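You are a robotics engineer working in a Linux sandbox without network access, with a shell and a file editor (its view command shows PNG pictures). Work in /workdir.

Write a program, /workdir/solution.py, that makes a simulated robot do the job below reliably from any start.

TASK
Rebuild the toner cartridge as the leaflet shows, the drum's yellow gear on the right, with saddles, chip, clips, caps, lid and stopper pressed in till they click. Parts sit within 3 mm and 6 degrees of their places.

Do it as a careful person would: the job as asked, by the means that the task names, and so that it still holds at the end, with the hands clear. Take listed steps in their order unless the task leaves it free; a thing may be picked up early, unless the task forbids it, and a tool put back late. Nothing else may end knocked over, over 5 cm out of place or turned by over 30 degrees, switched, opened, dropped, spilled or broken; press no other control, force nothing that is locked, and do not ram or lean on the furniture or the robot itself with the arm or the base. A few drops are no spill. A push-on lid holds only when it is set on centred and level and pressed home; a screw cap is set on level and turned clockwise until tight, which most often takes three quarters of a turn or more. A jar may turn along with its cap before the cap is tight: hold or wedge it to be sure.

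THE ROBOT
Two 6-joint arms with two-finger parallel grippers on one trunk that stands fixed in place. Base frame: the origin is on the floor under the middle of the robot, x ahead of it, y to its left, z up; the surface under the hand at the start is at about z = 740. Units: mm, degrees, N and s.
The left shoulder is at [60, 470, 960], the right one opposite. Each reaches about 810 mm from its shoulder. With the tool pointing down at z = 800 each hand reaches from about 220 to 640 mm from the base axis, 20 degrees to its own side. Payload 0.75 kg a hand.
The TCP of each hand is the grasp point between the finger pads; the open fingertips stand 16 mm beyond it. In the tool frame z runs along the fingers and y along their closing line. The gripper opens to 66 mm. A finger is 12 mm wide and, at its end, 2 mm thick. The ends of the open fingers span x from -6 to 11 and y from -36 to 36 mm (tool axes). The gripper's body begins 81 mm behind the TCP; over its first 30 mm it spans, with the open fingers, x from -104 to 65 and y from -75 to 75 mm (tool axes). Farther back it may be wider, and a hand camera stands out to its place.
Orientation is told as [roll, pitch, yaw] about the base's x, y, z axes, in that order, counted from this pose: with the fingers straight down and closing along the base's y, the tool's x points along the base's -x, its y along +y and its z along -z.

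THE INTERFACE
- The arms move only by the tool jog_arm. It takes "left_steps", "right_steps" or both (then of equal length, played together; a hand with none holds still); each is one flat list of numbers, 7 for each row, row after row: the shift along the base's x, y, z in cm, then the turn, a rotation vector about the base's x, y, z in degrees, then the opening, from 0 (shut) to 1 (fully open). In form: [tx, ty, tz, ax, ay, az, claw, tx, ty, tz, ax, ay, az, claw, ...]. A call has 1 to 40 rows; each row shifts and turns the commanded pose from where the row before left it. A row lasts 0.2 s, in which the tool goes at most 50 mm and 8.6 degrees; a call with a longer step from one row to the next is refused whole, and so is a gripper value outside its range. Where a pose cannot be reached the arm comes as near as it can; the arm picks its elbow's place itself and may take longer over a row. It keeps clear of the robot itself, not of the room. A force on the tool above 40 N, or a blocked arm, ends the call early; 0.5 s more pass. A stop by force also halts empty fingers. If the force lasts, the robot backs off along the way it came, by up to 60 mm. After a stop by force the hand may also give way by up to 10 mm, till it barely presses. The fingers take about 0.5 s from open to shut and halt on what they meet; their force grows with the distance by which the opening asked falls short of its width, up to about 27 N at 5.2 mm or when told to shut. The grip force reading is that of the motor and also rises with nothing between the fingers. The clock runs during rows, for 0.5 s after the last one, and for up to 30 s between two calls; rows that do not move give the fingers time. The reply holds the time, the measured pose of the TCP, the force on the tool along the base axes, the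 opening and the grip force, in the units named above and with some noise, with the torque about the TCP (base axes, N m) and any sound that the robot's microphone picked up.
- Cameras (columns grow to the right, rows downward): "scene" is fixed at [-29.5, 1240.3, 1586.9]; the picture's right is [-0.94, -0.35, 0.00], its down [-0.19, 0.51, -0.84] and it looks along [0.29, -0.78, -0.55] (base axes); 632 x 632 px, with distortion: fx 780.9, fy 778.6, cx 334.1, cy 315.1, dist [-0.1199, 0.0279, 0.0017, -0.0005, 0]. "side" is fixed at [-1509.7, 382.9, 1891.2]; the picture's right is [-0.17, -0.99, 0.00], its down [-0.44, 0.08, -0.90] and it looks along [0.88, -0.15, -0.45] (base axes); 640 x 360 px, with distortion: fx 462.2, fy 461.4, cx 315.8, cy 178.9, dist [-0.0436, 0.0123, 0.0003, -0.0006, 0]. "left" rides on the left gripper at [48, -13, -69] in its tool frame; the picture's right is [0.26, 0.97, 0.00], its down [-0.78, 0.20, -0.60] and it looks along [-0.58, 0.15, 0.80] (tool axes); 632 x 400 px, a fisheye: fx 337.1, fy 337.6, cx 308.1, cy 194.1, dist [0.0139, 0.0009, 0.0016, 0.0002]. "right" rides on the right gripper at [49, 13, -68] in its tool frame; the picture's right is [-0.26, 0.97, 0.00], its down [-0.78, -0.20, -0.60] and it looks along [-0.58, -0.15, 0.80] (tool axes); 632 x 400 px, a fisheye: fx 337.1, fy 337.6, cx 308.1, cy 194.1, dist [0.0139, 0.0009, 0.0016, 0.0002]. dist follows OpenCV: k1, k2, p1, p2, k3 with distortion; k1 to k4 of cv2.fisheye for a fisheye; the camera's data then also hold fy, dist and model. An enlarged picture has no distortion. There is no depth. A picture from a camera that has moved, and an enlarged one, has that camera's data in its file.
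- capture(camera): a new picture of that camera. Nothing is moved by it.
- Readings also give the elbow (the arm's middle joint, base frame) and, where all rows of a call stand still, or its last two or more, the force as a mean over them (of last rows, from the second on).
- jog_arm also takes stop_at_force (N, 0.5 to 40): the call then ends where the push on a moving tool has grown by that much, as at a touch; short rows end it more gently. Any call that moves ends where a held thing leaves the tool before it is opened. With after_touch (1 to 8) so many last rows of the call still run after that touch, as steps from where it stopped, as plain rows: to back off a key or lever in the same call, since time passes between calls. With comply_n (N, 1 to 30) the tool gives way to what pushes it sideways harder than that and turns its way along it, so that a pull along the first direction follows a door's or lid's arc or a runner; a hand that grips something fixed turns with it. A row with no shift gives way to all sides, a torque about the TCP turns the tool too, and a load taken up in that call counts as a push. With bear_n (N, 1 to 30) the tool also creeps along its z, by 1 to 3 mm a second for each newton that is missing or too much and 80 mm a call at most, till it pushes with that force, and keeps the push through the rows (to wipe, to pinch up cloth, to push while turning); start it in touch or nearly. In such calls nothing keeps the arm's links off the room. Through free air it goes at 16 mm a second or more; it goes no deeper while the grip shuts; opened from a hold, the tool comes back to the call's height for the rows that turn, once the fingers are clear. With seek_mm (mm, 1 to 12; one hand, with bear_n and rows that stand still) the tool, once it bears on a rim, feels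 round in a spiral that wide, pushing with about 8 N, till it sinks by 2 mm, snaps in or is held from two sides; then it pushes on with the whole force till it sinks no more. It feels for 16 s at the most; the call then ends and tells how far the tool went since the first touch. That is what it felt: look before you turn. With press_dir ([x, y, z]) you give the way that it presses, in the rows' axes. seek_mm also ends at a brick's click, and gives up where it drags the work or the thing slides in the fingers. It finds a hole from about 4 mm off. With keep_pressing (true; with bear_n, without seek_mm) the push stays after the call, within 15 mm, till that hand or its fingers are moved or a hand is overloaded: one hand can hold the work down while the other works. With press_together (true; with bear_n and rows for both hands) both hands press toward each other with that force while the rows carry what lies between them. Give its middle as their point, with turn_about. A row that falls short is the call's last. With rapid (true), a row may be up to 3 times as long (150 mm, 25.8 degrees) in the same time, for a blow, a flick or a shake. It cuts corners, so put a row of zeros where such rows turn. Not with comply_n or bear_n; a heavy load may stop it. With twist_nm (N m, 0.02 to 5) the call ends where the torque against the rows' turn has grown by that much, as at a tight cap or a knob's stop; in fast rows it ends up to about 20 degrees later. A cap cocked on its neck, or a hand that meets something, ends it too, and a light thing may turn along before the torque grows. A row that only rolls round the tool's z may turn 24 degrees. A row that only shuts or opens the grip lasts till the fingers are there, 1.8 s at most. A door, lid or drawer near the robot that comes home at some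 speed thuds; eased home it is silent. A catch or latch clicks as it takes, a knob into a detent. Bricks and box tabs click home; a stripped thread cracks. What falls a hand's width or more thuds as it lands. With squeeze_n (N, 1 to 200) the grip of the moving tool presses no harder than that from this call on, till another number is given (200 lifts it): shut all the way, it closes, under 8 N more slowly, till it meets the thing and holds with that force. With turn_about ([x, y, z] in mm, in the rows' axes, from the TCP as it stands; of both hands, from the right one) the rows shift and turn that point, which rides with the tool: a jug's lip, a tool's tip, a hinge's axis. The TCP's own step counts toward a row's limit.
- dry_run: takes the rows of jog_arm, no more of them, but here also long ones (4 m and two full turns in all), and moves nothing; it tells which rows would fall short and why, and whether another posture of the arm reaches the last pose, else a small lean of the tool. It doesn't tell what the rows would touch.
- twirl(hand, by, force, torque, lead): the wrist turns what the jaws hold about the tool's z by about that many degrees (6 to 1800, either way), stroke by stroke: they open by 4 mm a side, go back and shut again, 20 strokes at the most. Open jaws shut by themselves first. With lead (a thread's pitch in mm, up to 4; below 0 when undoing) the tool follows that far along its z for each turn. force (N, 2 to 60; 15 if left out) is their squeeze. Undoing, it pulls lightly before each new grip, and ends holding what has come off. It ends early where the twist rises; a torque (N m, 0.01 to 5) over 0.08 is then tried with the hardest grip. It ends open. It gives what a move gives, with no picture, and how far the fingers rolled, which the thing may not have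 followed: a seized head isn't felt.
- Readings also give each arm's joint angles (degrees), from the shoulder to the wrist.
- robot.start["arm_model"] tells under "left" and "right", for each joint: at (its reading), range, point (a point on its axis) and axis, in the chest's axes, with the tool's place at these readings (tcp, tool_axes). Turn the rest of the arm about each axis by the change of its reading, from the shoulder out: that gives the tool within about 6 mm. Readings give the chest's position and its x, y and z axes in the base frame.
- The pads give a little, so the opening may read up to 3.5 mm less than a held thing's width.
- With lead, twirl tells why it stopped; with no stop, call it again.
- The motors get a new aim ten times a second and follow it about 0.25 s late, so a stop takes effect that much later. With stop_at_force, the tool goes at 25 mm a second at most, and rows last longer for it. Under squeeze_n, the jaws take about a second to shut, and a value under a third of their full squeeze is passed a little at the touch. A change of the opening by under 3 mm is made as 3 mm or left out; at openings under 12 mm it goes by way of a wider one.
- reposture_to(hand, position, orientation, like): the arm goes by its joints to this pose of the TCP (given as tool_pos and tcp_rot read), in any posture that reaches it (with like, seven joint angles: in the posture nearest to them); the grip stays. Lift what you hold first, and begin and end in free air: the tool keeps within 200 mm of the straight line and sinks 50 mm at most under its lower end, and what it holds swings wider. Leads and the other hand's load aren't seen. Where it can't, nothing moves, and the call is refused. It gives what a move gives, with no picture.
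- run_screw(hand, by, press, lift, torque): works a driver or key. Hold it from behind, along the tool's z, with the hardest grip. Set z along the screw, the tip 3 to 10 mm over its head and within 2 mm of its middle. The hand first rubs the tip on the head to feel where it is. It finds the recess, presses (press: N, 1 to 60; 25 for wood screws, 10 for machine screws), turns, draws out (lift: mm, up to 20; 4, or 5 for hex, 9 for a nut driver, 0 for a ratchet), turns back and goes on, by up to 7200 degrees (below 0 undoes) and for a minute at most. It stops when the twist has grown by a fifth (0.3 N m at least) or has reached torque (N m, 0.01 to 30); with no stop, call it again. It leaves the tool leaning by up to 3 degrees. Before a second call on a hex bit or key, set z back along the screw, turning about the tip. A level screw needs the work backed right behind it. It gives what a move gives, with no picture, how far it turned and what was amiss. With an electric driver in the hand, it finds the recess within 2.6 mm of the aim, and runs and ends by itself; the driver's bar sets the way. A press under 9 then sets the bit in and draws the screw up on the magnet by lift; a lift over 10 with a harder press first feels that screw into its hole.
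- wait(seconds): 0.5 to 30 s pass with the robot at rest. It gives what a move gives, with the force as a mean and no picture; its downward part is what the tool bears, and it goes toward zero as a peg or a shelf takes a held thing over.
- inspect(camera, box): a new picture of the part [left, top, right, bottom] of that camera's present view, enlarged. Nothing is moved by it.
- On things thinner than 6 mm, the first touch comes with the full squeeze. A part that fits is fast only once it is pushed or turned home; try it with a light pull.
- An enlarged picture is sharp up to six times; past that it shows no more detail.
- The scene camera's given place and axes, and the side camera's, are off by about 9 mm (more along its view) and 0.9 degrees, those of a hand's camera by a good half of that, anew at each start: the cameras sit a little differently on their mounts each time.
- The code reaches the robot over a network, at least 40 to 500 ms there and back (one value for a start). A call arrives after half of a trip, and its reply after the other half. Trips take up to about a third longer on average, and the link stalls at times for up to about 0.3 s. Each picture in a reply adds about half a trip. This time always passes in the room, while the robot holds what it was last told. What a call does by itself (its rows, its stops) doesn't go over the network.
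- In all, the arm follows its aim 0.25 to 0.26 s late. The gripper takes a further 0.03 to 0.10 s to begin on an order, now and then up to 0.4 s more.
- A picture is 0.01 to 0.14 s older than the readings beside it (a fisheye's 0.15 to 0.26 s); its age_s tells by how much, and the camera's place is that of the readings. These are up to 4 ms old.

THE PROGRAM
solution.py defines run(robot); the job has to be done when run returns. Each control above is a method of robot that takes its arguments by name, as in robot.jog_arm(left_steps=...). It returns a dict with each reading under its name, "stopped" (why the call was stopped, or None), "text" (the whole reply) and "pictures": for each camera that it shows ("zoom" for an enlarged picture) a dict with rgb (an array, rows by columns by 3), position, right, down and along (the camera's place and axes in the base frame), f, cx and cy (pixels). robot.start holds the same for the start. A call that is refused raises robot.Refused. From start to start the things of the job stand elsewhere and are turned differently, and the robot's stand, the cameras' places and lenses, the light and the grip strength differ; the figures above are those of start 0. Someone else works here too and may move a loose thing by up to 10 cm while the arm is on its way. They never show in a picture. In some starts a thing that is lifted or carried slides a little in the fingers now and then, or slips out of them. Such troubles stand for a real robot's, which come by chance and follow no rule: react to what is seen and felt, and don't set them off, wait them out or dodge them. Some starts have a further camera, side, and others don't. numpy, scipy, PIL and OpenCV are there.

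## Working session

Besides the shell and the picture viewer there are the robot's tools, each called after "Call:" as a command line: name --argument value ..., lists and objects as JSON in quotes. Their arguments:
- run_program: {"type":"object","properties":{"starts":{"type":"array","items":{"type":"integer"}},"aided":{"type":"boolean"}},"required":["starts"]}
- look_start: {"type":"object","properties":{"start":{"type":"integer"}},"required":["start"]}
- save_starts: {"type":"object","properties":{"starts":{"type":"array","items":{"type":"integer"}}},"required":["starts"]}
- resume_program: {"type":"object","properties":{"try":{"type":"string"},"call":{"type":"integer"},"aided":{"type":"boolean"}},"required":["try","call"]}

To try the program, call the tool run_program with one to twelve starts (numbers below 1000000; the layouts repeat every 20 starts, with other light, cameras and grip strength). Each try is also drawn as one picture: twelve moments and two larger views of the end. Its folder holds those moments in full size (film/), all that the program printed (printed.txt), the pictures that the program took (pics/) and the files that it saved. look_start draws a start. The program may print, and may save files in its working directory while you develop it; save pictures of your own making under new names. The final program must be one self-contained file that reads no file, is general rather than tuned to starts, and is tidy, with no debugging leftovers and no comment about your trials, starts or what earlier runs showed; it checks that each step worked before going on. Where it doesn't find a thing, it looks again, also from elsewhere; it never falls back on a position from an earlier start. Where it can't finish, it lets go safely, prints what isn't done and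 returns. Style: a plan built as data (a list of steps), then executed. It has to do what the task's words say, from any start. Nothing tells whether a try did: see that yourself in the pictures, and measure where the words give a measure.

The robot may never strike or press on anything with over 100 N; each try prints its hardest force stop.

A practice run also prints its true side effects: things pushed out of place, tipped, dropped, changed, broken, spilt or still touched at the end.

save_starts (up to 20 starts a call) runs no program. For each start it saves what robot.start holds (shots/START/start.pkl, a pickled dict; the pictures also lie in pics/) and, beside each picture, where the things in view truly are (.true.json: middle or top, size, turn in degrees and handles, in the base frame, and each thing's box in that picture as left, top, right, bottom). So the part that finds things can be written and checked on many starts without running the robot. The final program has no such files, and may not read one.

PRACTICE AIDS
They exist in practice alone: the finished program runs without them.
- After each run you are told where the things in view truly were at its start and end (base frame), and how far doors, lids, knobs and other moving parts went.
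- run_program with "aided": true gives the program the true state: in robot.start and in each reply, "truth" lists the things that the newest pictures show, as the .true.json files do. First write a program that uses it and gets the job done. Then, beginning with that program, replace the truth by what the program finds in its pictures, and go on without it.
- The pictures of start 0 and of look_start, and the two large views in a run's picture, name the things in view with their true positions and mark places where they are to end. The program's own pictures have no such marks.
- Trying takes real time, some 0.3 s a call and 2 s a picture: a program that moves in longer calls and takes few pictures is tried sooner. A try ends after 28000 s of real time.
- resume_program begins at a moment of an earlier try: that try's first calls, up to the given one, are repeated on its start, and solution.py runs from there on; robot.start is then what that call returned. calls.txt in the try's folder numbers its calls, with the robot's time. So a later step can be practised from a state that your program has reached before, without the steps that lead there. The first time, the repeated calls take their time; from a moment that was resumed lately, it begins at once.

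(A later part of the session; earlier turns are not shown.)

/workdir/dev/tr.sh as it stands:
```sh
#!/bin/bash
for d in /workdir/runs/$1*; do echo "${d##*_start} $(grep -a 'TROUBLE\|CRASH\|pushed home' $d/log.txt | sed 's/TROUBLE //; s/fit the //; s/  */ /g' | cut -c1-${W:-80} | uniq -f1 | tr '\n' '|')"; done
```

Call:
run_program --starts '[150,158,136,137,139,140,141,142,163,148]'

```text
start 150: the program ran to its end; ended at 3386 s after 982 calls; force stops 0; side effects: none; picture: runs/056_start150/film.png
truly, at the start (base frame, mm): cartridge shell middle [511.0, 46.0, 763.0], turned 73.0 degrees; charge roller middle [441.0, 409.0, 762.0], turned -109.0 degrees; toner auger middle [490.0, 392.0, 763.0], turned -109.0 degrees; developer roller middle [539.0, 375.0, 763.0], turned -109.0 degrees; imaging drum middle [589.0, 359.0, 768.0], turned -109.0 degrees; drum wiper middle [272.0, 136.0, 746.0], turned -88.0 degrees; drum cover middle [663.0, -308.0, 745.0], turned 167.0 degrees; white roller saddle middle [462.0, 222.0, 746.0], turned -90.0 degrees; wiper clip middle [361.0, -17.0, 746.0], turned 92.0 degrees; bearing cap middle [325.0, 97.0, 750.0], turned -3.0 degrees; blue roller saddle middle [497.0, 223.0, 747.0], turned -61.0 degrees; wiper clip middle [299.0, -115.0, 746.0], turned 170.0 degrees; bearing cap middle [335.0, -88.0, 750.0], turned 5.0 degrees; counter chip middle [367.0, 26.0, 744.0], turned -135.0 degrees; hopper lid middle [465.0, -265.0, 750.0], turned -91.0 degrees; hopper stopper middle [389.0, -138.0, 750.0], turned -108.0 degrees
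truly, at the end (base frame, mm): cartridge shell middle [398.0, 18.0, 763.0], turned -91.0 degrees; charge roller middle [379.0, 17.0, 756.0], turned 89.0 degrees; toner auger middle [446.0, 17.0, 756.0], turned -91.0 degrees; developer roller middle [412.0, 17.0, 767.0], turned 89.0 degrees; imaging drum middle [391.0, 18.0, 772.0], turned -91.0 degrees; drum wiper middle [364.0, 18.0, 776.0], turned -91.0 degrees; drum cover middle [399.0, 17.0, 790.0], turned -91.0 degrees; white roller saddle middle [382.0, 126.0, 751.0], turned -91.0 degrees; wiper clip middle [362.0, 131.0, 779.0], turned 87.0 degrees; bearing cap middle [402.0, 145.0, 790.0], turned -92.0 degrees; blue roller saddle middle [377.0, -90.0, 751.0], turned 89.0 degrees; wiper clip middle [357.0, -93.0, 779.0], turned 91.0 degrees; bearing cap middle [396.0, -110.0, 790.0], turned -92.0 degrees; counter chip middle [340.0, 89.0, 755.0], turned 88.0 degrees; hopper lid middle [446.0, 17.0, 777.0], turned -91.0 degrees; hopper stopper middle [444.0, -68.0, 781.0], turned -121.0 degrees
The cartridge is rebuilt.

start 158: the program ran to its end; ended at 3212 s after 949 calls; force stops 0; side effects: none; picture: runs/056_start158/film.png
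truly, at the start (base frame, mm): cartridge shell middle [578.0, -10.0, 763.0], turned 97.0 degrees; charge roller middle [413.0, 284.0, 762.0], turned -69.0 degrees; toner auger middle [461.0, 303.0, 763.0], turned -69.0 degrees; developer roller middle [510.0, 321.0, 763.0], turned -69.0 degrees; imaging drum middle [585.0, 409.0, 756.0], turned 92.0 degrees; drum wiper middle [421.0, -351.0, 746.0], turned -106.0 degrees; drum cover middle [626.0, -325.0, 745.0], turned -97.0 degrees; white roller saddle middle [330.0, 134.0, 746.0], turned 129.0 degrees; wiper clip middle [333.0, -100.0, 746.0], turned -159.0 degrees; bearing cap middle [357.0, 75.0, 746.0], turned 171.0 degrees; blue roller saddle middle [469.0, 127.0, 746.0], turned -118.0 degrees; wiper clip middle [431.0, -134.0, 746.0], turned 37.0 degrees; bearing cap middle [384.0, 3.0, 746.0], turned -75.0 degrees; counter chip middle [443.0, -80.0, 744.0], turned 52.0 degrees; hopper lid middle [505.0, -317.0, 750.0], turned -89.0 degrees; hopper stopper middle [324.0, -189.0, 750.0], turned -30.0 degrees
truly, at the end (base frame, mm): cartridge shell middle [408.0, -28.0, 763.0], turned -90.0 degrees; charge roller middle [389.0, -27.0, 756.0], turned 90.0 degrees; toner auger middle [456.0, -28.0, 756.0], turned 90.0 degrees; developer roller middle [422.0, -28.0, 767.0], turned 90.0 degrees; imaging drum middle [400.0, -28.0, 772.0], turned -90.0 degrees; drum wiper middle [374.0, -28.0, 776.0], turned -90.0 degrees; drum cover middle [409.0, -28.0, 790.0], turned -90.0 degrees; white roller saddle middle [389.0, 80.0, 751.0], turned -90.0 degrees; wiper clip middle [370.0, -140.0, 779.0], turned -104.0 degrees; bearing cap middle [408.0, 99.0, 790.0], turned 91.0 degrees; blue roller saddle middle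 [390.0, -136.0, 751.0], turned 90.0 degrees; wiper clip middle [369.0, 84.0, 779.0], turned -61.0 degrees; bearing cap middle [409.0, -156.0, 790.0], turned -90.0 degrees; counter chip middle [348.0, 42.0, 755.0], turned 89.0 degrees; hopper lid middle [456.0, -28.0, 777.0], turned -90.0 degrees; hopper stopper middle [457.0, -113.0, 781.0], turned -149.0 degrees
The cartridge is rebuilt.

start 136: the program ran to its end; ended at 2930 s after 880 calls; force stops 0; side effects: none; picture: runs/056_start136/film.png
truly, at the start (base frame, mm): cartridge shell middle [452.0, 20.0, 763.0], turned -91.0 degrees; charge roller middle [311.0, 276.0, 762.0], turned -71.0 degrees; toner auger middle [360.0, 292.0, 763.0], turned -71.0 degrees; developer roller middle [409.0, 309.0, 763.0], turned -71.0 degrees; imaging drum middle [459.0, 326.0, 768.0], turned -71.0 degrees; drum wiper middle [341.0, -396.0, 746.0], turned 29.0 degrees; drum cover middle [503.0, -319.0, 745.0], turned -90.0 degrees; white roller saddle middle [307.0, 115.0, 746.0], turned 85.0 degrees; wiper clip middle [423.0, -207.0, 746.0], turned 97.0 degrees; bearing cap middle [318.0, -42.0, 746.0], turned 168.0 degrees; blue roller saddle middle [332.0, 46.0, 746.0], turned -117.0 degrees; wiper clip middle [345.0, -162.0, 746.0], turned 109.0 degrees; bearing cap middle [258.0, -92.0, 750.0], turned -28.0 degrees; counter chip middle [262.0, -16.0, 744.0], turned 178.0 degrees; hopper lid middle [574.0, -284.0, 750.0], turned 87.0 degrees; hopper stopper middle [336.0, -242.0, 750.0], turned -112.0 degrees
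truly, at the end (base frame, mm): cartridge shell middle [396.0, -1.0, 763.0], turned -89.0 degrees; charge roller middle [378.0, -2.0, 756.0], turned 91.0 degrees; toner auger middle [445.0, 0.0, 756.0], turned 91.0 degrees; developer roller middle [410.0, 0.0, 767.0], turned 91.0 degrees; imaging drum middle [388.0, -1.0, 772.0], turned -89.0 degrees; drum wiper middle [362.0, -1.0, 776.0], turned -89.0 degrees; drum cover middle [398.0, 0.0, 790.0], turned 91.0 degrees; white roller saddle middle [376.0, 107.0, 751.0], turned -89.0 degrees; wiper clip middle [356.0, 111.0, 779.0], turned -15.0 degrees; bearing cap middle [395.0, 127.0, 790.0], turned -89.0 degrees; blue roller saddle middle [379.0, -109.0, 751.0], turned 91.0 degrees; wiper clip middle [359.0, -113.0, 779.0], turned 43.0 degrees; bearing cap middle [399.0, -128.0, 790.0], turned 91.0 degrees; counter chip middle [336.0, 69.0, 755.0], turned 91.0 degrees; hopper lid middle [445.0, 0.0, 777.0], turned -89.0 degrees; hopper stopper middle [446.0, -85.0, 781.0], turned 151.0 degrees
The cartridge is rebuilt.

start 137: the program ran to its end; ended at 3165 s after 994 calls; force stops 0; side effects: none; picture: runs/056_start137/film.png
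truly, at the start (base frame, mm): cartridge shell middle [498.0, 72.0, 763.0], turned -90.0 degrees; charge roller middle [426.0, 400.0, 762.0], turned -97.0 degrees; toner auger middle [477.0, 394.0, 763.0], turned -97.0 degrees; developer roller middle [529.0, 388.0, 763.0], turned -97.0 degrees; imaging drum middle [581.0, 382.0, 768.0], turned -97.0 degrees; drum wiper middle [371.0, -252.0, 746.0], turned -91.0 degrees; drum cover middle [636.0, -259.0, 745.0], turned -98.0 degrees; white roller saddle middle [318.0, 171.0, 746.0], turned 168.0 degrees; wiper clip middle [407.0, -47.0, 746.0], turned -172.0 degrees; bearing cap middle [295.0, 93.0, 746.0], turned -167.0 degrees; blue roller saddle middle [360.0, 77.0, 746.0], turned -126.0 degrees; wiper clip middle [404.0, 18.0, 746.0], turned -93.0 degrees; bearing cap middle [280.0, 11.0, 746.0], turned 151.0 degrees; counter chip middle [398.0, 73.0, 751.0], turned -82.0 degrees; hopper lid middle [454.0, -240.0, 750.0], turned 79.0 degrees; hopper stopper middle [323.0, -79.0, 750.0], turned -31.0 degrees
truly, at the end (base frame, mm): cartridge shell middle [396.0, 37.0, 763.0], turned -90.0 degrees; charge roller middle [377.0, 36.0, 756.0], turned -90.0 degrees; toner auger middle [444.0, 36.0, 756.0], turned 90.0 degrees; developer roller middle [409.0, 37.0, 767.0], turned -90.0 degrees; imaging drum middle [389.0, 37.0, 772.0], turned -90.0 degrees; drum wiper middle [362.0, 37.0, 776.0], turned -90.0 degrees; drum cover middle [398.0, 37.0, 790.0], turned -90.0 degrees; wiper clip middle [358.0, -75.0, 779.0], turned 121.0 degrees; bearing cap middle [396.0, 164.0, 790.0], turned 91.0 degrees; blue roller saddle middle [378.0, -71.0, 751.0], turned 89.0 degrees; wiper clip middle [357.0, 149.0,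 779.0], turned 93.0 degrees; bearing cap middle [397.0, -91.0, 790.0], turned -90.0 degrees; counter chip middle [336.0, 106.0, 755.0], turned 91.0 degrees; hopper lid middle [444.0, 37.0, 777.0], turned -90.0 degrees; hopper stopper middle [445.0, -48.0, 781.0], turned -57.0 degrees; roller rest middle [502.0, 392.0, 754.0], turned -97.0 degrees
The cartridge is rebuilt.

start 139: the program ran to its end; ended at 3356 s after 969 calls; force stops 0; side effects: none; picture: runs/056_start139/film.png
truly, at the start (base frame, mm): cartridge shell middle [530.0, 81.0, 763.0], turned -89.0 degrees; charge roller middle [375.0, 441.0, 762.0], turned -111.0 degrees; toner auger middle [423.0, 423.0, 763.0], turned -111.0 degrees; developer roller middle [472.0, 404.0, 763.0], turned -111.0 degrees; imaging drum middle [521.0, 386.0, 768.0], turned -111.0 degrees; drum wiper middle [362.0, -248.0, 746.0], turned -66.0 degrees; drum cover middle [601.0, -204.0, 745.0], turned -96.0 degrees; white roller saddle middle [305.0, 141.0, 746.0], turned -94.0 degrees; wiper clip middle [436.0, 85.0, 746.0], turned 160.0 degrees; bearing cap middle [397.0, 186.0, 746.0], turned 90.0 degrees; blue roller saddle middle [431.0, 222.0, 746.0], turned -97.0 degrees; wiper clip middle [345.0, -67.0, 746.0], turned 76.0 degrees; bearing cap middle [289.0, 7.0, 750.0], turned 28.0 degrees; counter chip middle [335.0, 74.0, 744.0], turned -18.0 degrees; hopper lid middle [477.0, -247.0, 750.0], turned 84.0 degrees; hopper stopper middle [351.0, -23.0, 750.0], turned -8.0 degrees
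truly, at the end (base frame, mm): cartridge shell middle [395.0, 30.0, 763.0], turned -90.0 degrees; charge roller middle [376.0, 30.0, 756.0], turned 90.0 degrees; toner auger middle [444.0, 30.0, 756.0], turned -90.0 degrees; developer roller middle [408.0, 29.0, 767.0], turned 90.0 degrees; imaging drum middle [387.0, 30.0, 772.0], turned -90.0 degrees; drum wiper middle [361.0, 30.0, 776.0], turned -90.0 degrees; drum cover middle [396.0, 30.0, 790.0], turned -90.0 degrees; white roller saddle middle [376.0, 138.0, 751.0], turned -90.0 degrees; wiper clip middle [356.0, 142.0, 779.0], turned 150.0 degrees; bearing cap middle [395.0, 158.0, 790.0], turned 90.0 degrees; blue roller saddle middle [377.0, -78.0, 751.0], turned 90.0 degrees; wiper clip middle [357.0, -82.0, 779.0], turned -6.0 degrees; bearing cap middle [396.0, -97.0, 790.0], turned -90.0 degrees; counter chip middle [335.0, 100.0, 755.0], turned 91.0 degrees; hopper lid middle [443.0, 30.0, 777.0], turned -90.0 degrees; hopper stopper middle [444.0, -55.0, 781.0], turned -58.0 degrees
The cartridge is rebuilt.

start 140: the program ran to its end; ended at 3061 s after 978 calls; force stops 0; side effects: none; picture: runs/056_start140/film.png
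truly, at the start (base frame, mm): cartridge shell middle [531.0, 76.0, 763.0], turned -92.0 degrees; charge roller middle [326.0, 401.0, 762.0], turned -108.0 degrees; toner auger middle [375.0, 385.0, 763.0], turned -108.0 degrees; developer roller middle [425.0, 369.0, 763.0], turned -108.0 degrees; imaging drum middle [577.0, 350.0, 752.0], turned 63.0 degrees; drum wiper middle [333.0, -227.0, 746.0], turned 117.0 degrees; drum cover middle [602.0, -261.0, 745.0], turned 91.0 degrees; white roller saddle middle [333.0, 179.0, 746.0], turned -5.0 degrees; wiper clip middle [405.0, 7.0, 746.0], turned -111.0 degrees; bearing cap middle [306.0, 88.0, 746.0], turned 177.0 degrees; blue roller saddle middle [407.0, 72.0, 746.0], turned -114.0 degrees; wiper clip middle [271.0, -43.0, 746.0], turned -69.0 degrees; bearing cap middle [294.0, 15.0, 746.0], turned -168.0 degrees; counter chip middle [406.0, 145.0, 744.0], turned 63.0 degrees; hopper lid middle [494.0, -241.0, 750.0], turned -86.0 degrees; hopper stopper middle [363.0, 7.0, 750.0], turned 155.0 degrees
truly, at the end (base frame, mm): cartridge shell middle [394.0, 35.0, 763.0], turned -90.0 degrees; charge roller middle [375.0, 34.0, 756.0], turned -90.0 degrees; toner auger middle [442.0, 34.0, 756.0], turned -90.0 degrees; developer roller middle [407.0, 35.0, 767.0], turned -90.0 degrees; imaging drum middle [386.0, 36.0, 772.0], turned -90.0 degrees; drum wiper middle [359.0, 35.0, 776.0], turned -90.0 degrees; drum cover middle [395.0, 36.0, 790.0], turned 90.0 degrees; wiper clip middle [355.0, 147.0, 779.0], turned -138.0 degrees; bearing cap middle [395.0, 163.0, 790.0], turned 90.0 degrees; blue roller saddle middle [375.0, -73.0, 751.0], turned 90.0 degrees; wiper clip middle [355.0, -77.0, 779.0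], turned -150.0 degrees; bearing cap middle [395.0, -92.0, 790.0], turned -90.0 degrees; counter chip middle [334.0, 105.0, 755.0], turned 91.0 degrees; hopper lid middle [442.0, 35.0, 777.0], turned -90.0 degrees; hopper stopper middle [442.0, -50.0, 781.0], turned 133.0 degrees; roller rest middle [399.0, 377.0, 754.0], turned -107.0 degrees
The cartridge is rebuilt.

start 141: the program ran to its end; ended at 3216 s after 956 calls; force stops 0; side effects: none; picture: runs/056_start141/film.png
truly, at the start (base frame, mm): cartridge shell middle [498.0, -10.0, 763.0], turned -89.0 degrees; charge roller middle [386.0, 292.0, 762.0], turned -82.0 degrees; toner auger middle [438.0, 299.0, 763.0], turned -82.0 degrees; developer roller middle [490.0, 306.0, 763.0], turned -82.0 degrees; imaging drum middle [541.0, 313.0, 768.0], turned -82.0 degrees; drum wiper middle [330.0, -389.0, 746.0], turned -79.0 degrees; drum cover middle [593.0, -388.0, 745.0], turned -127.0 degrees; white roller saddle middle [337.0, 136.0, 746.0], turned 143.0 degrees; wiper clip middle [398.0, -5.0, 746.0], turned -85.0 degrees; bearing cap middle [215.0, 45.0, 746.0], turned 151.0 degrees; blue roller saddle middle [305.0, -8.0, 746.0], turned 21.0 degrees; wiper clip middle [233.0, -78.0, 746.0], turned 23.0 degrees; bearing cap middle [319.0, -149.0, 746.0], turned -71.0 degrees; counter chip middle [359.0, 77.0, 744.0], turned 129.0 degrees; hopper lid middle [410.0, -310.0, 750.0], turned -90.0 degrees; hopper stopper middle [387.0, -133.0, 750.0], turned 106.0 degrees
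truly, at the end (base frame, mm): cartridge shell middle [391.0, -2.0, 763.0], turned -91.0 degrees; charge roller middle [373.0, -1.0, 756.0], turned 89.0 degrees; toner auger middle [440.0, -3.0, 756.0], turned 89.0 degrees; developer roller middle [405.0, -2.0, 767.0], turned 89.0 degrees; imaging drum middle [383.0, -2.0, 772.0], turned -91.0 degrees; drum wiper middle [357.0, -1.0, 776.0], turned -91.0 degrees; drum cover middle [393.0, -1.0, 790.0], turned -91.0 degrees; white roller saddle middle [375.0, 107.0, 751.0], turned -91.0 degrees; wiper clip middle [350.0, -113.0, 779.0], turned -164.0 degrees; bearing cap middle [390.0, -129.0, 790.0], turned -91.0 degrees; blue roller saddle middle [370.0, -109.0, 751.0], turned 89.0 degrees; wiper clip middle [355.0, 111.0, 779.0], turned -15.0 degrees; bearing cap middle [395.0, 126.0, 790.0], turned -91.0 degrees; counter chip middle [333.0, 70.0, 755.0], turned -91.0 degrees; hopper lid middle [440.0, -3.0, 777.0], turned -91.0 degrees; hopper stopper middle [438.0, -88.0, 781.0], turned 13.0 degrees
The cartridge is rebuilt.

start 142: the program ran to its end; ended at 3165 s after 923 calls; force stops 0; side effects: none; picture: runs/056_start142/film.png
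truly, at the start (base frame, mm): cartridge shell middle [539.0, -137.0, 763.0], turned -107.0 degrees; charge roller middle [437.0, 168.0, 762.0], turned -83.0 degrees; toner auger middle [489.0, 174.0, 763.0], turned -83.0 degrees; developer roller middle [540.0, 180.0, 763.0], turned -83.0 degrees; imaging drum middle [635.0, 256.0, 752.0], turned -58.0 degrees; drum wiper middle [327.0, -387.0, 746.0], turned 87.0 degrees; drum cover middle [659.0, -421.0, 745.0], turned 28.0 degrees; white roller saddle middle [331.0, 6.0, 746.0], turned 166.0 degrees; wiper clip middle [352.0, -107.0, 746.0], turned 167.0 degrees; bearing cap middle [311.0, -93.0, 746.0], turned -7.0 degrees; blue roller saddle middle [401.0, -32.0, 747.0], turned -80.0 degrees; wiper clip middle [392.0, -230.0, 746.0], turned 140.0 degrees; bearing cap middle [340.0, -163.0, 746.0], turned -7.0 degrees; counter chip middle [395.0, -87.0, 744.0], turned 68.0 degrees; hopper lid middle [446.0, -470.0, 750.0], turned -83.0 degrees; hopper stopper middle [379.0, -360.0, 750.0], turned -96.0 degrees
truly, at the end (base frame, mm): cartridge shell middle [394.0, -93.0, 763.0], turned -91.0 degrees; charge roller middle [375.0, -94.0, 756.0], turned 89.0 degrees; toner auger middle [442.0, -95.0, 756.0], turned -91.0 degrees; developer roller middle [407.0, -94.0, 767.0], turned -91.0 degrees; imaging drum middle [386.0, -93.0, 772.0], turned -91.0 degrees; drum wiper middle [360.0, -92.0, 776.0], turned -91.0 degrees; drum cover middle [395.0, -93.0, 790.0], turned 89.0 degrees; white roller saddle middle [377.0, 15.0, 751.0], turned -91.0 degrees; wiper clip middle [353.0, -204.0, 779.0], turned 96.0 degrees; bearing cap middle [392.0, -221.0, 790.0], turned -91.0 degrees; blue roller saddle middle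 [373.0, -201.0, 751.0], turned 89.0 degrees; wiper clip middle [358.0, 20.0, 779.0], turned 146.0 degrees; bearing cap middle [397.0, 34.0, 790.0], turned -91.0 degrees; counter chip middle [336.0, -22.0, 755.0], turned -91.0 degrees; hopper lid middle [442.0, -94.0, 777.0], turned -91.0 degrees; hopper stopper middle [440.0, -179.0, 781.0], turned 164.0 degrees
The cartridge is rebuilt.

start 163: the program ran to its end; ended at 3260 s after 966 calls; force stops 0; side effects: none; picture: runs/056_start163/film.png
truly, at the start (base frame, mm): cartridge shell middle [531.0, 5.0, 763.0], turned -87.0 degrees; charge roller middle [461.0, 291.0, 762.0], turned -70.0 degrees; toner auger middle [510.0, 309.0, 763.0], turned -70.0 degrees; developer roller middle [559.0, 327.0, 763.0], turned -70.0 degrees; imaging drum middle [608.0, 344.0, 768.0], turned -70.0 degrees; drum wiper middle [404.0, -422.0, 746.0], turned 106.0 degrees; drum cover middle [693.0, -427.0, 745.0], turned 119.0 degrees; white roller saddle middle [353.0, 20.0, 746.0], turned -63.0 degrees; wiper clip middle [403.0, -63.0, 746.0], turned -89.0 degrees; bearing cap middle [314.0, 129.0, 746.0], turned -42.0 degrees; blue roller saddle middle [428.0, 136.0, 747.0], turned -103.0 degrees; wiper clip middle [419.0, -99.0, 746.0], turned -146.0 degrees; bearing cap middle [363.0, -97.0, 746.0], turned -8.0 degrees; counter chip middle [389.0, 31.0, 751.0], turned -97.0 degrees; hopper lid middle [510.0, -310.0, 750.0], turned -90.0 degrees; hopper stopper middle [442.0, -266.0, 750.0], turned 72.0 degrees
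truly, at the end (base frame, mm): cartridge shell middle [410.0, -8.0, 763.0], turned -90.0 degrees; charge roller middle [391.0, -9.0, 756.0], turned 90.0 degrees; toner auger middle [458.0, -8.0, 756.0], turned 90.0 degrees; developer roller middle [424.0, -9.0, 767.0], turned 90.0 degrees; imaging drum middle [402.0, -9.0, 772.0], turned -90.0 degrees; drum wiper middle [375.0, -9.0, 776.0], turned -90.0 degrees; drum cover middle [411.0, -9.0, 790.0], turned -90.0 degrees; white roller saddle middle [391.0, 100.0, 751.0], turned -90.0 degrees; wiper clip middle [371.0, -120.0, 779.0], turned -166.0 degrees; bearing cap middle [411.0, 119.0, 790.0], turned 90.0 degrees; blue roller saddle middle [391.0, -116.0, 751.0], turned 89.0 degrees; wiper clip middle [371.0, 104.0, 779.0], turned 73.0 degrees; bearing cap middle [411.0, -136.0, 790.0], turned -90.0 degrees; counter chip middle [350.0, 62.0, 755.0], turned 91.0 degrees; hopper lid middle [458.0, -8.0, 777.0], turned -90.0 degrees; hopper stopper middle [458.0, -93.0, 781.0], turned -121.0 degrees
The cartridge is rebuilt.

start 148: the program ran to its end; ended at 3157 s after 966 calls; force stops 0; side effects: none; picture: runs/056_start148/film.png
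truly, at the start (base frame, mm): cartridge shell middle [553.0, -36.0, 763.0], turned -101.0 degrees; charge roller middle [444.0, 242.0, 762.0], turned -76.0 degrees; toner auger middle [494.0, 255.0, 763.0], turned -76.0 degrees; developer roller middle [545.0, 268.0, 763.0], turned -76.0 degrees; imaging drum middle [595.0, 281.0, 768.0], turned -76.0 degrees; drum wiper middle [357.0, -391.0, 746.0], turned -116.0 degrees; drum cover middle [650.0, -392.0, 745.0], turned -32.0 degrees; white roller saddle middle [302.0, 160.0, 746.0], turned 89.0 degrees; wiper clip middle [423.0, -83.0, 746.0], turned 166.0 degrees; bearing cap middle [303.0, 10.0, 746.0], turned -44.0 degrees; blue roller saddle middle [401.0, -18.0, 746.0], turned 24.0 degrees; wiper clip middle [337.0, -228.0, 746.0], turned 104.0 degrees; bearing cap middle [299.0, -99.0, 746.0], turned -126.0 degrees; counter chip middle [381.0, -86.0, 744.0], turned 132.0 degrees; hopper lid middle [460.0, -360.0, 750.0], turned -90.0 degrees; hopper stopper middle [320.0, -160.0, 750.0], turned 107.0 degrees
truly, at the end (base frame, mm): cartridge shell middle [394.0, -11.0, 763.0], turned -91.0 degrees; charge roller middle [376.0, -11.0, 756.0], turned -91.0 degrees; toner auger middle [443.0, -12.0, 756.0], turned 89.0 degrees; developer roller middle [408.0, -12.0, 767.0], turned 89.0 degrees; imaging drum middle [387.0, -11.0, 772.0], turned -91.0 degrees; drum wiper middle [360.0, -10.0, 776.0], turned -91.0 degrees; drum cover middle [396.0, -10.0, 790.0], turned 89.0 degrees; white roller saddle middle [378.0, 97.0, 751.0], turned -91.0 degrees; wiper clip middle [358.0, 102.0, 779.0], turned 164.0 degrees; bearing cap middle [393.0, -138.0, 790.0], turned -91.0 degrees; blue roller saddle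 middle [374.0, -119.0, 751.0], turned 90.0 degrees; wiper clip middle [354.0, -122.0, 779.0], turned 32.0 degrees; bearing cap middle [398.0, 117.0, 790.0], turned -91.0 degrees; counter chip middle [336.0, 60.0, 755.0], turned -90.0 degrees; hopper lid middle [443.0, -12.0, 777.0], turned -91.0 degrees; hopper stopper middle [441.0, -97.0, 781.0], turned -32.0 degrees
The cartridge is rebuilt.
```

```bash
cd /workdir; export OMP_NUM_THREADS=1 OPENBLAS_NUM_THREADS=1; W=120 dev/tr.sh 056; python3 dev/presses.py 056 | grep 'no click'; grep -a 'retied\|leaning\|rake\|heard' runs/056*/log.txt | grep -v 'heard: snap.\]$' | cut -c1-170
```

```text
136 [183] chip: the chip is not where it was|
137 
139 
140 
141 [404] pushed home blue saddle True [1.82 1.44 6.04]|
142 [863] cover: the right arm was stopped: stopped in row 18 (right hand): the held thing left the tool; the commanded pose|
148 
150 [167] chip: the cap is not where it was|[429] pushed home white saddle True [ 2.02 -1.08 6.65]|
158 
163 
   no click blue saddle 056/141[374] [ 0.42 -0.2 ] 3.4 0.8 0.2 -0.7 -0.9 -1.0 -1.0 -1.3
   no click cap 056/139[815] [-0.39  1.41] 6.94 6.8 6.7
   no click cap 056/139[832] [-0.31  0.51] 6.82 6.8 6.7
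runs/056_start150/log.txt:[412]     SAID ['heard: pop']
```

```bash
cd /workdir; ls; ls dev dev/src; cat dev/final.sh; wc -l dev/src/*
```

```text
dev
pics
runs
shots
solution.py
start0
dev:
a1.py
a2.py
a3.py
ba.pkl
ba.py
base.py
big.py
blob.py
build.sh
cal.py
devlog.py
ed.py
felt.py
ffing.py
ffing0.py
ffing2.py
fhand.py
final.py
final.sh
fing.pkl
fkin.py
fkin2.py
fkin3.py
fkin4.py
flong.py
frack.py
froll.py
fshell.py
fsmall.py
geo.py
ims0.pkl
ims1.pkl
joints.py
kin.py
kin_012_start16.pkl
kin_012_start3.pkl
kin_012_start5.pkl
lib.py
m.png
m1.png
m2.png
mem.txt
mk.sh
mont.py
mount.pkl
o0.txt
o1.txt
paints.pkl
paints.py
paints2.py
paints3.pkl
paints3.py
photo.py
pic.py
plansim.py
plot.py
presses.py
ps1.txt
ps2.txt
psall.sh
r0.txt
r1.txt
rank.py
rank2.py
sh.sh
sheet.py
shell.pkl
show.sh
small.pkl
smoke.py
src
src_v1
src_v10
src_v11
src_v2
src_v3
src_v4
src_v5
src_v6
src_v7
src_v8
src_v9
t1.py
t10.py
t11.py
t2.py
t3.py
t4.py
t5.py
t6.py
t7.py
t8.py
t9.py
t_a.py
t_ask.py
t_b.py
t_c.py
t_h.py
t_hand.py
t_hv.py
t_hv2.py
t_i.py
t_j.py
t_k.py
t_l.py
t_lean.py
t_m.py
t_n.py
t_o.py
t_p.py
t_q.py
t_r.py
t_s.py
t_s2.py
t_tie.py
t_w.py
tr.sh
true16.py
v1.py
vd.py
wire.py
zm.py

dev/src:
10_geometry.py
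20_solid.py
30_parts.py
40_arm.py
50_vision.py
60_rig.py
70_senses.py
75_planner.py
80_hands.py
90_plan.py
#!/bin/bash
# final.sh [target]: the sources without logging
cd /workdir; python3 - "${1:-solution.py}" <<'PY'
import glob,sys,re
text='\n\n\n'.join(open(f).read().strip('\n') for f in sorted(glob.glob('dev/src/*.py')))+'\n'
text=re.sub(r'(?m)^ *(LOG|DUMP)\(.*\n','',text)
assert 'LOG' not in text and 'DUMP' not in text
compile(text,'x','exec')
open(sys.argv[1],'w').write(text)
print(text.count('\n'),'lines; longest',max(map(len,text.split('\n'))))
PY
    60 dev/src/10_geometry.py
   149 dev/src/20_solid.py
   160 dev/src/30_parts.py
   206 dev/src/40_arm.py
   338 dev/src/50_vision.py
   158 dev/src/60_rig.py
   346 dev/src/70_senses.py
   194 dev/src/75_planner.py
   437 dev/src/80_hands.py
    59 dev/src/90_plan.py
  2107 total
```

```bash
cd /workdir; W=140 dev/tr.sh 056 2>&1 | head -80
```

```text
136 [183] chip: the chip is not where it was|
137 
139 
140 
141 [404] pushed home blue saddle True [1.82 1.44 6.04]|
142 [863] cover: the right arm was stopped: stopped in row 18 (right hand): the held thing left the tool; the commanded pose is now the measured|
148 
150 [167] chip: the cap is not where it was|[429] pushed home white saddle True [ 2.02 -1.08 6.65]|
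158 
163 
```

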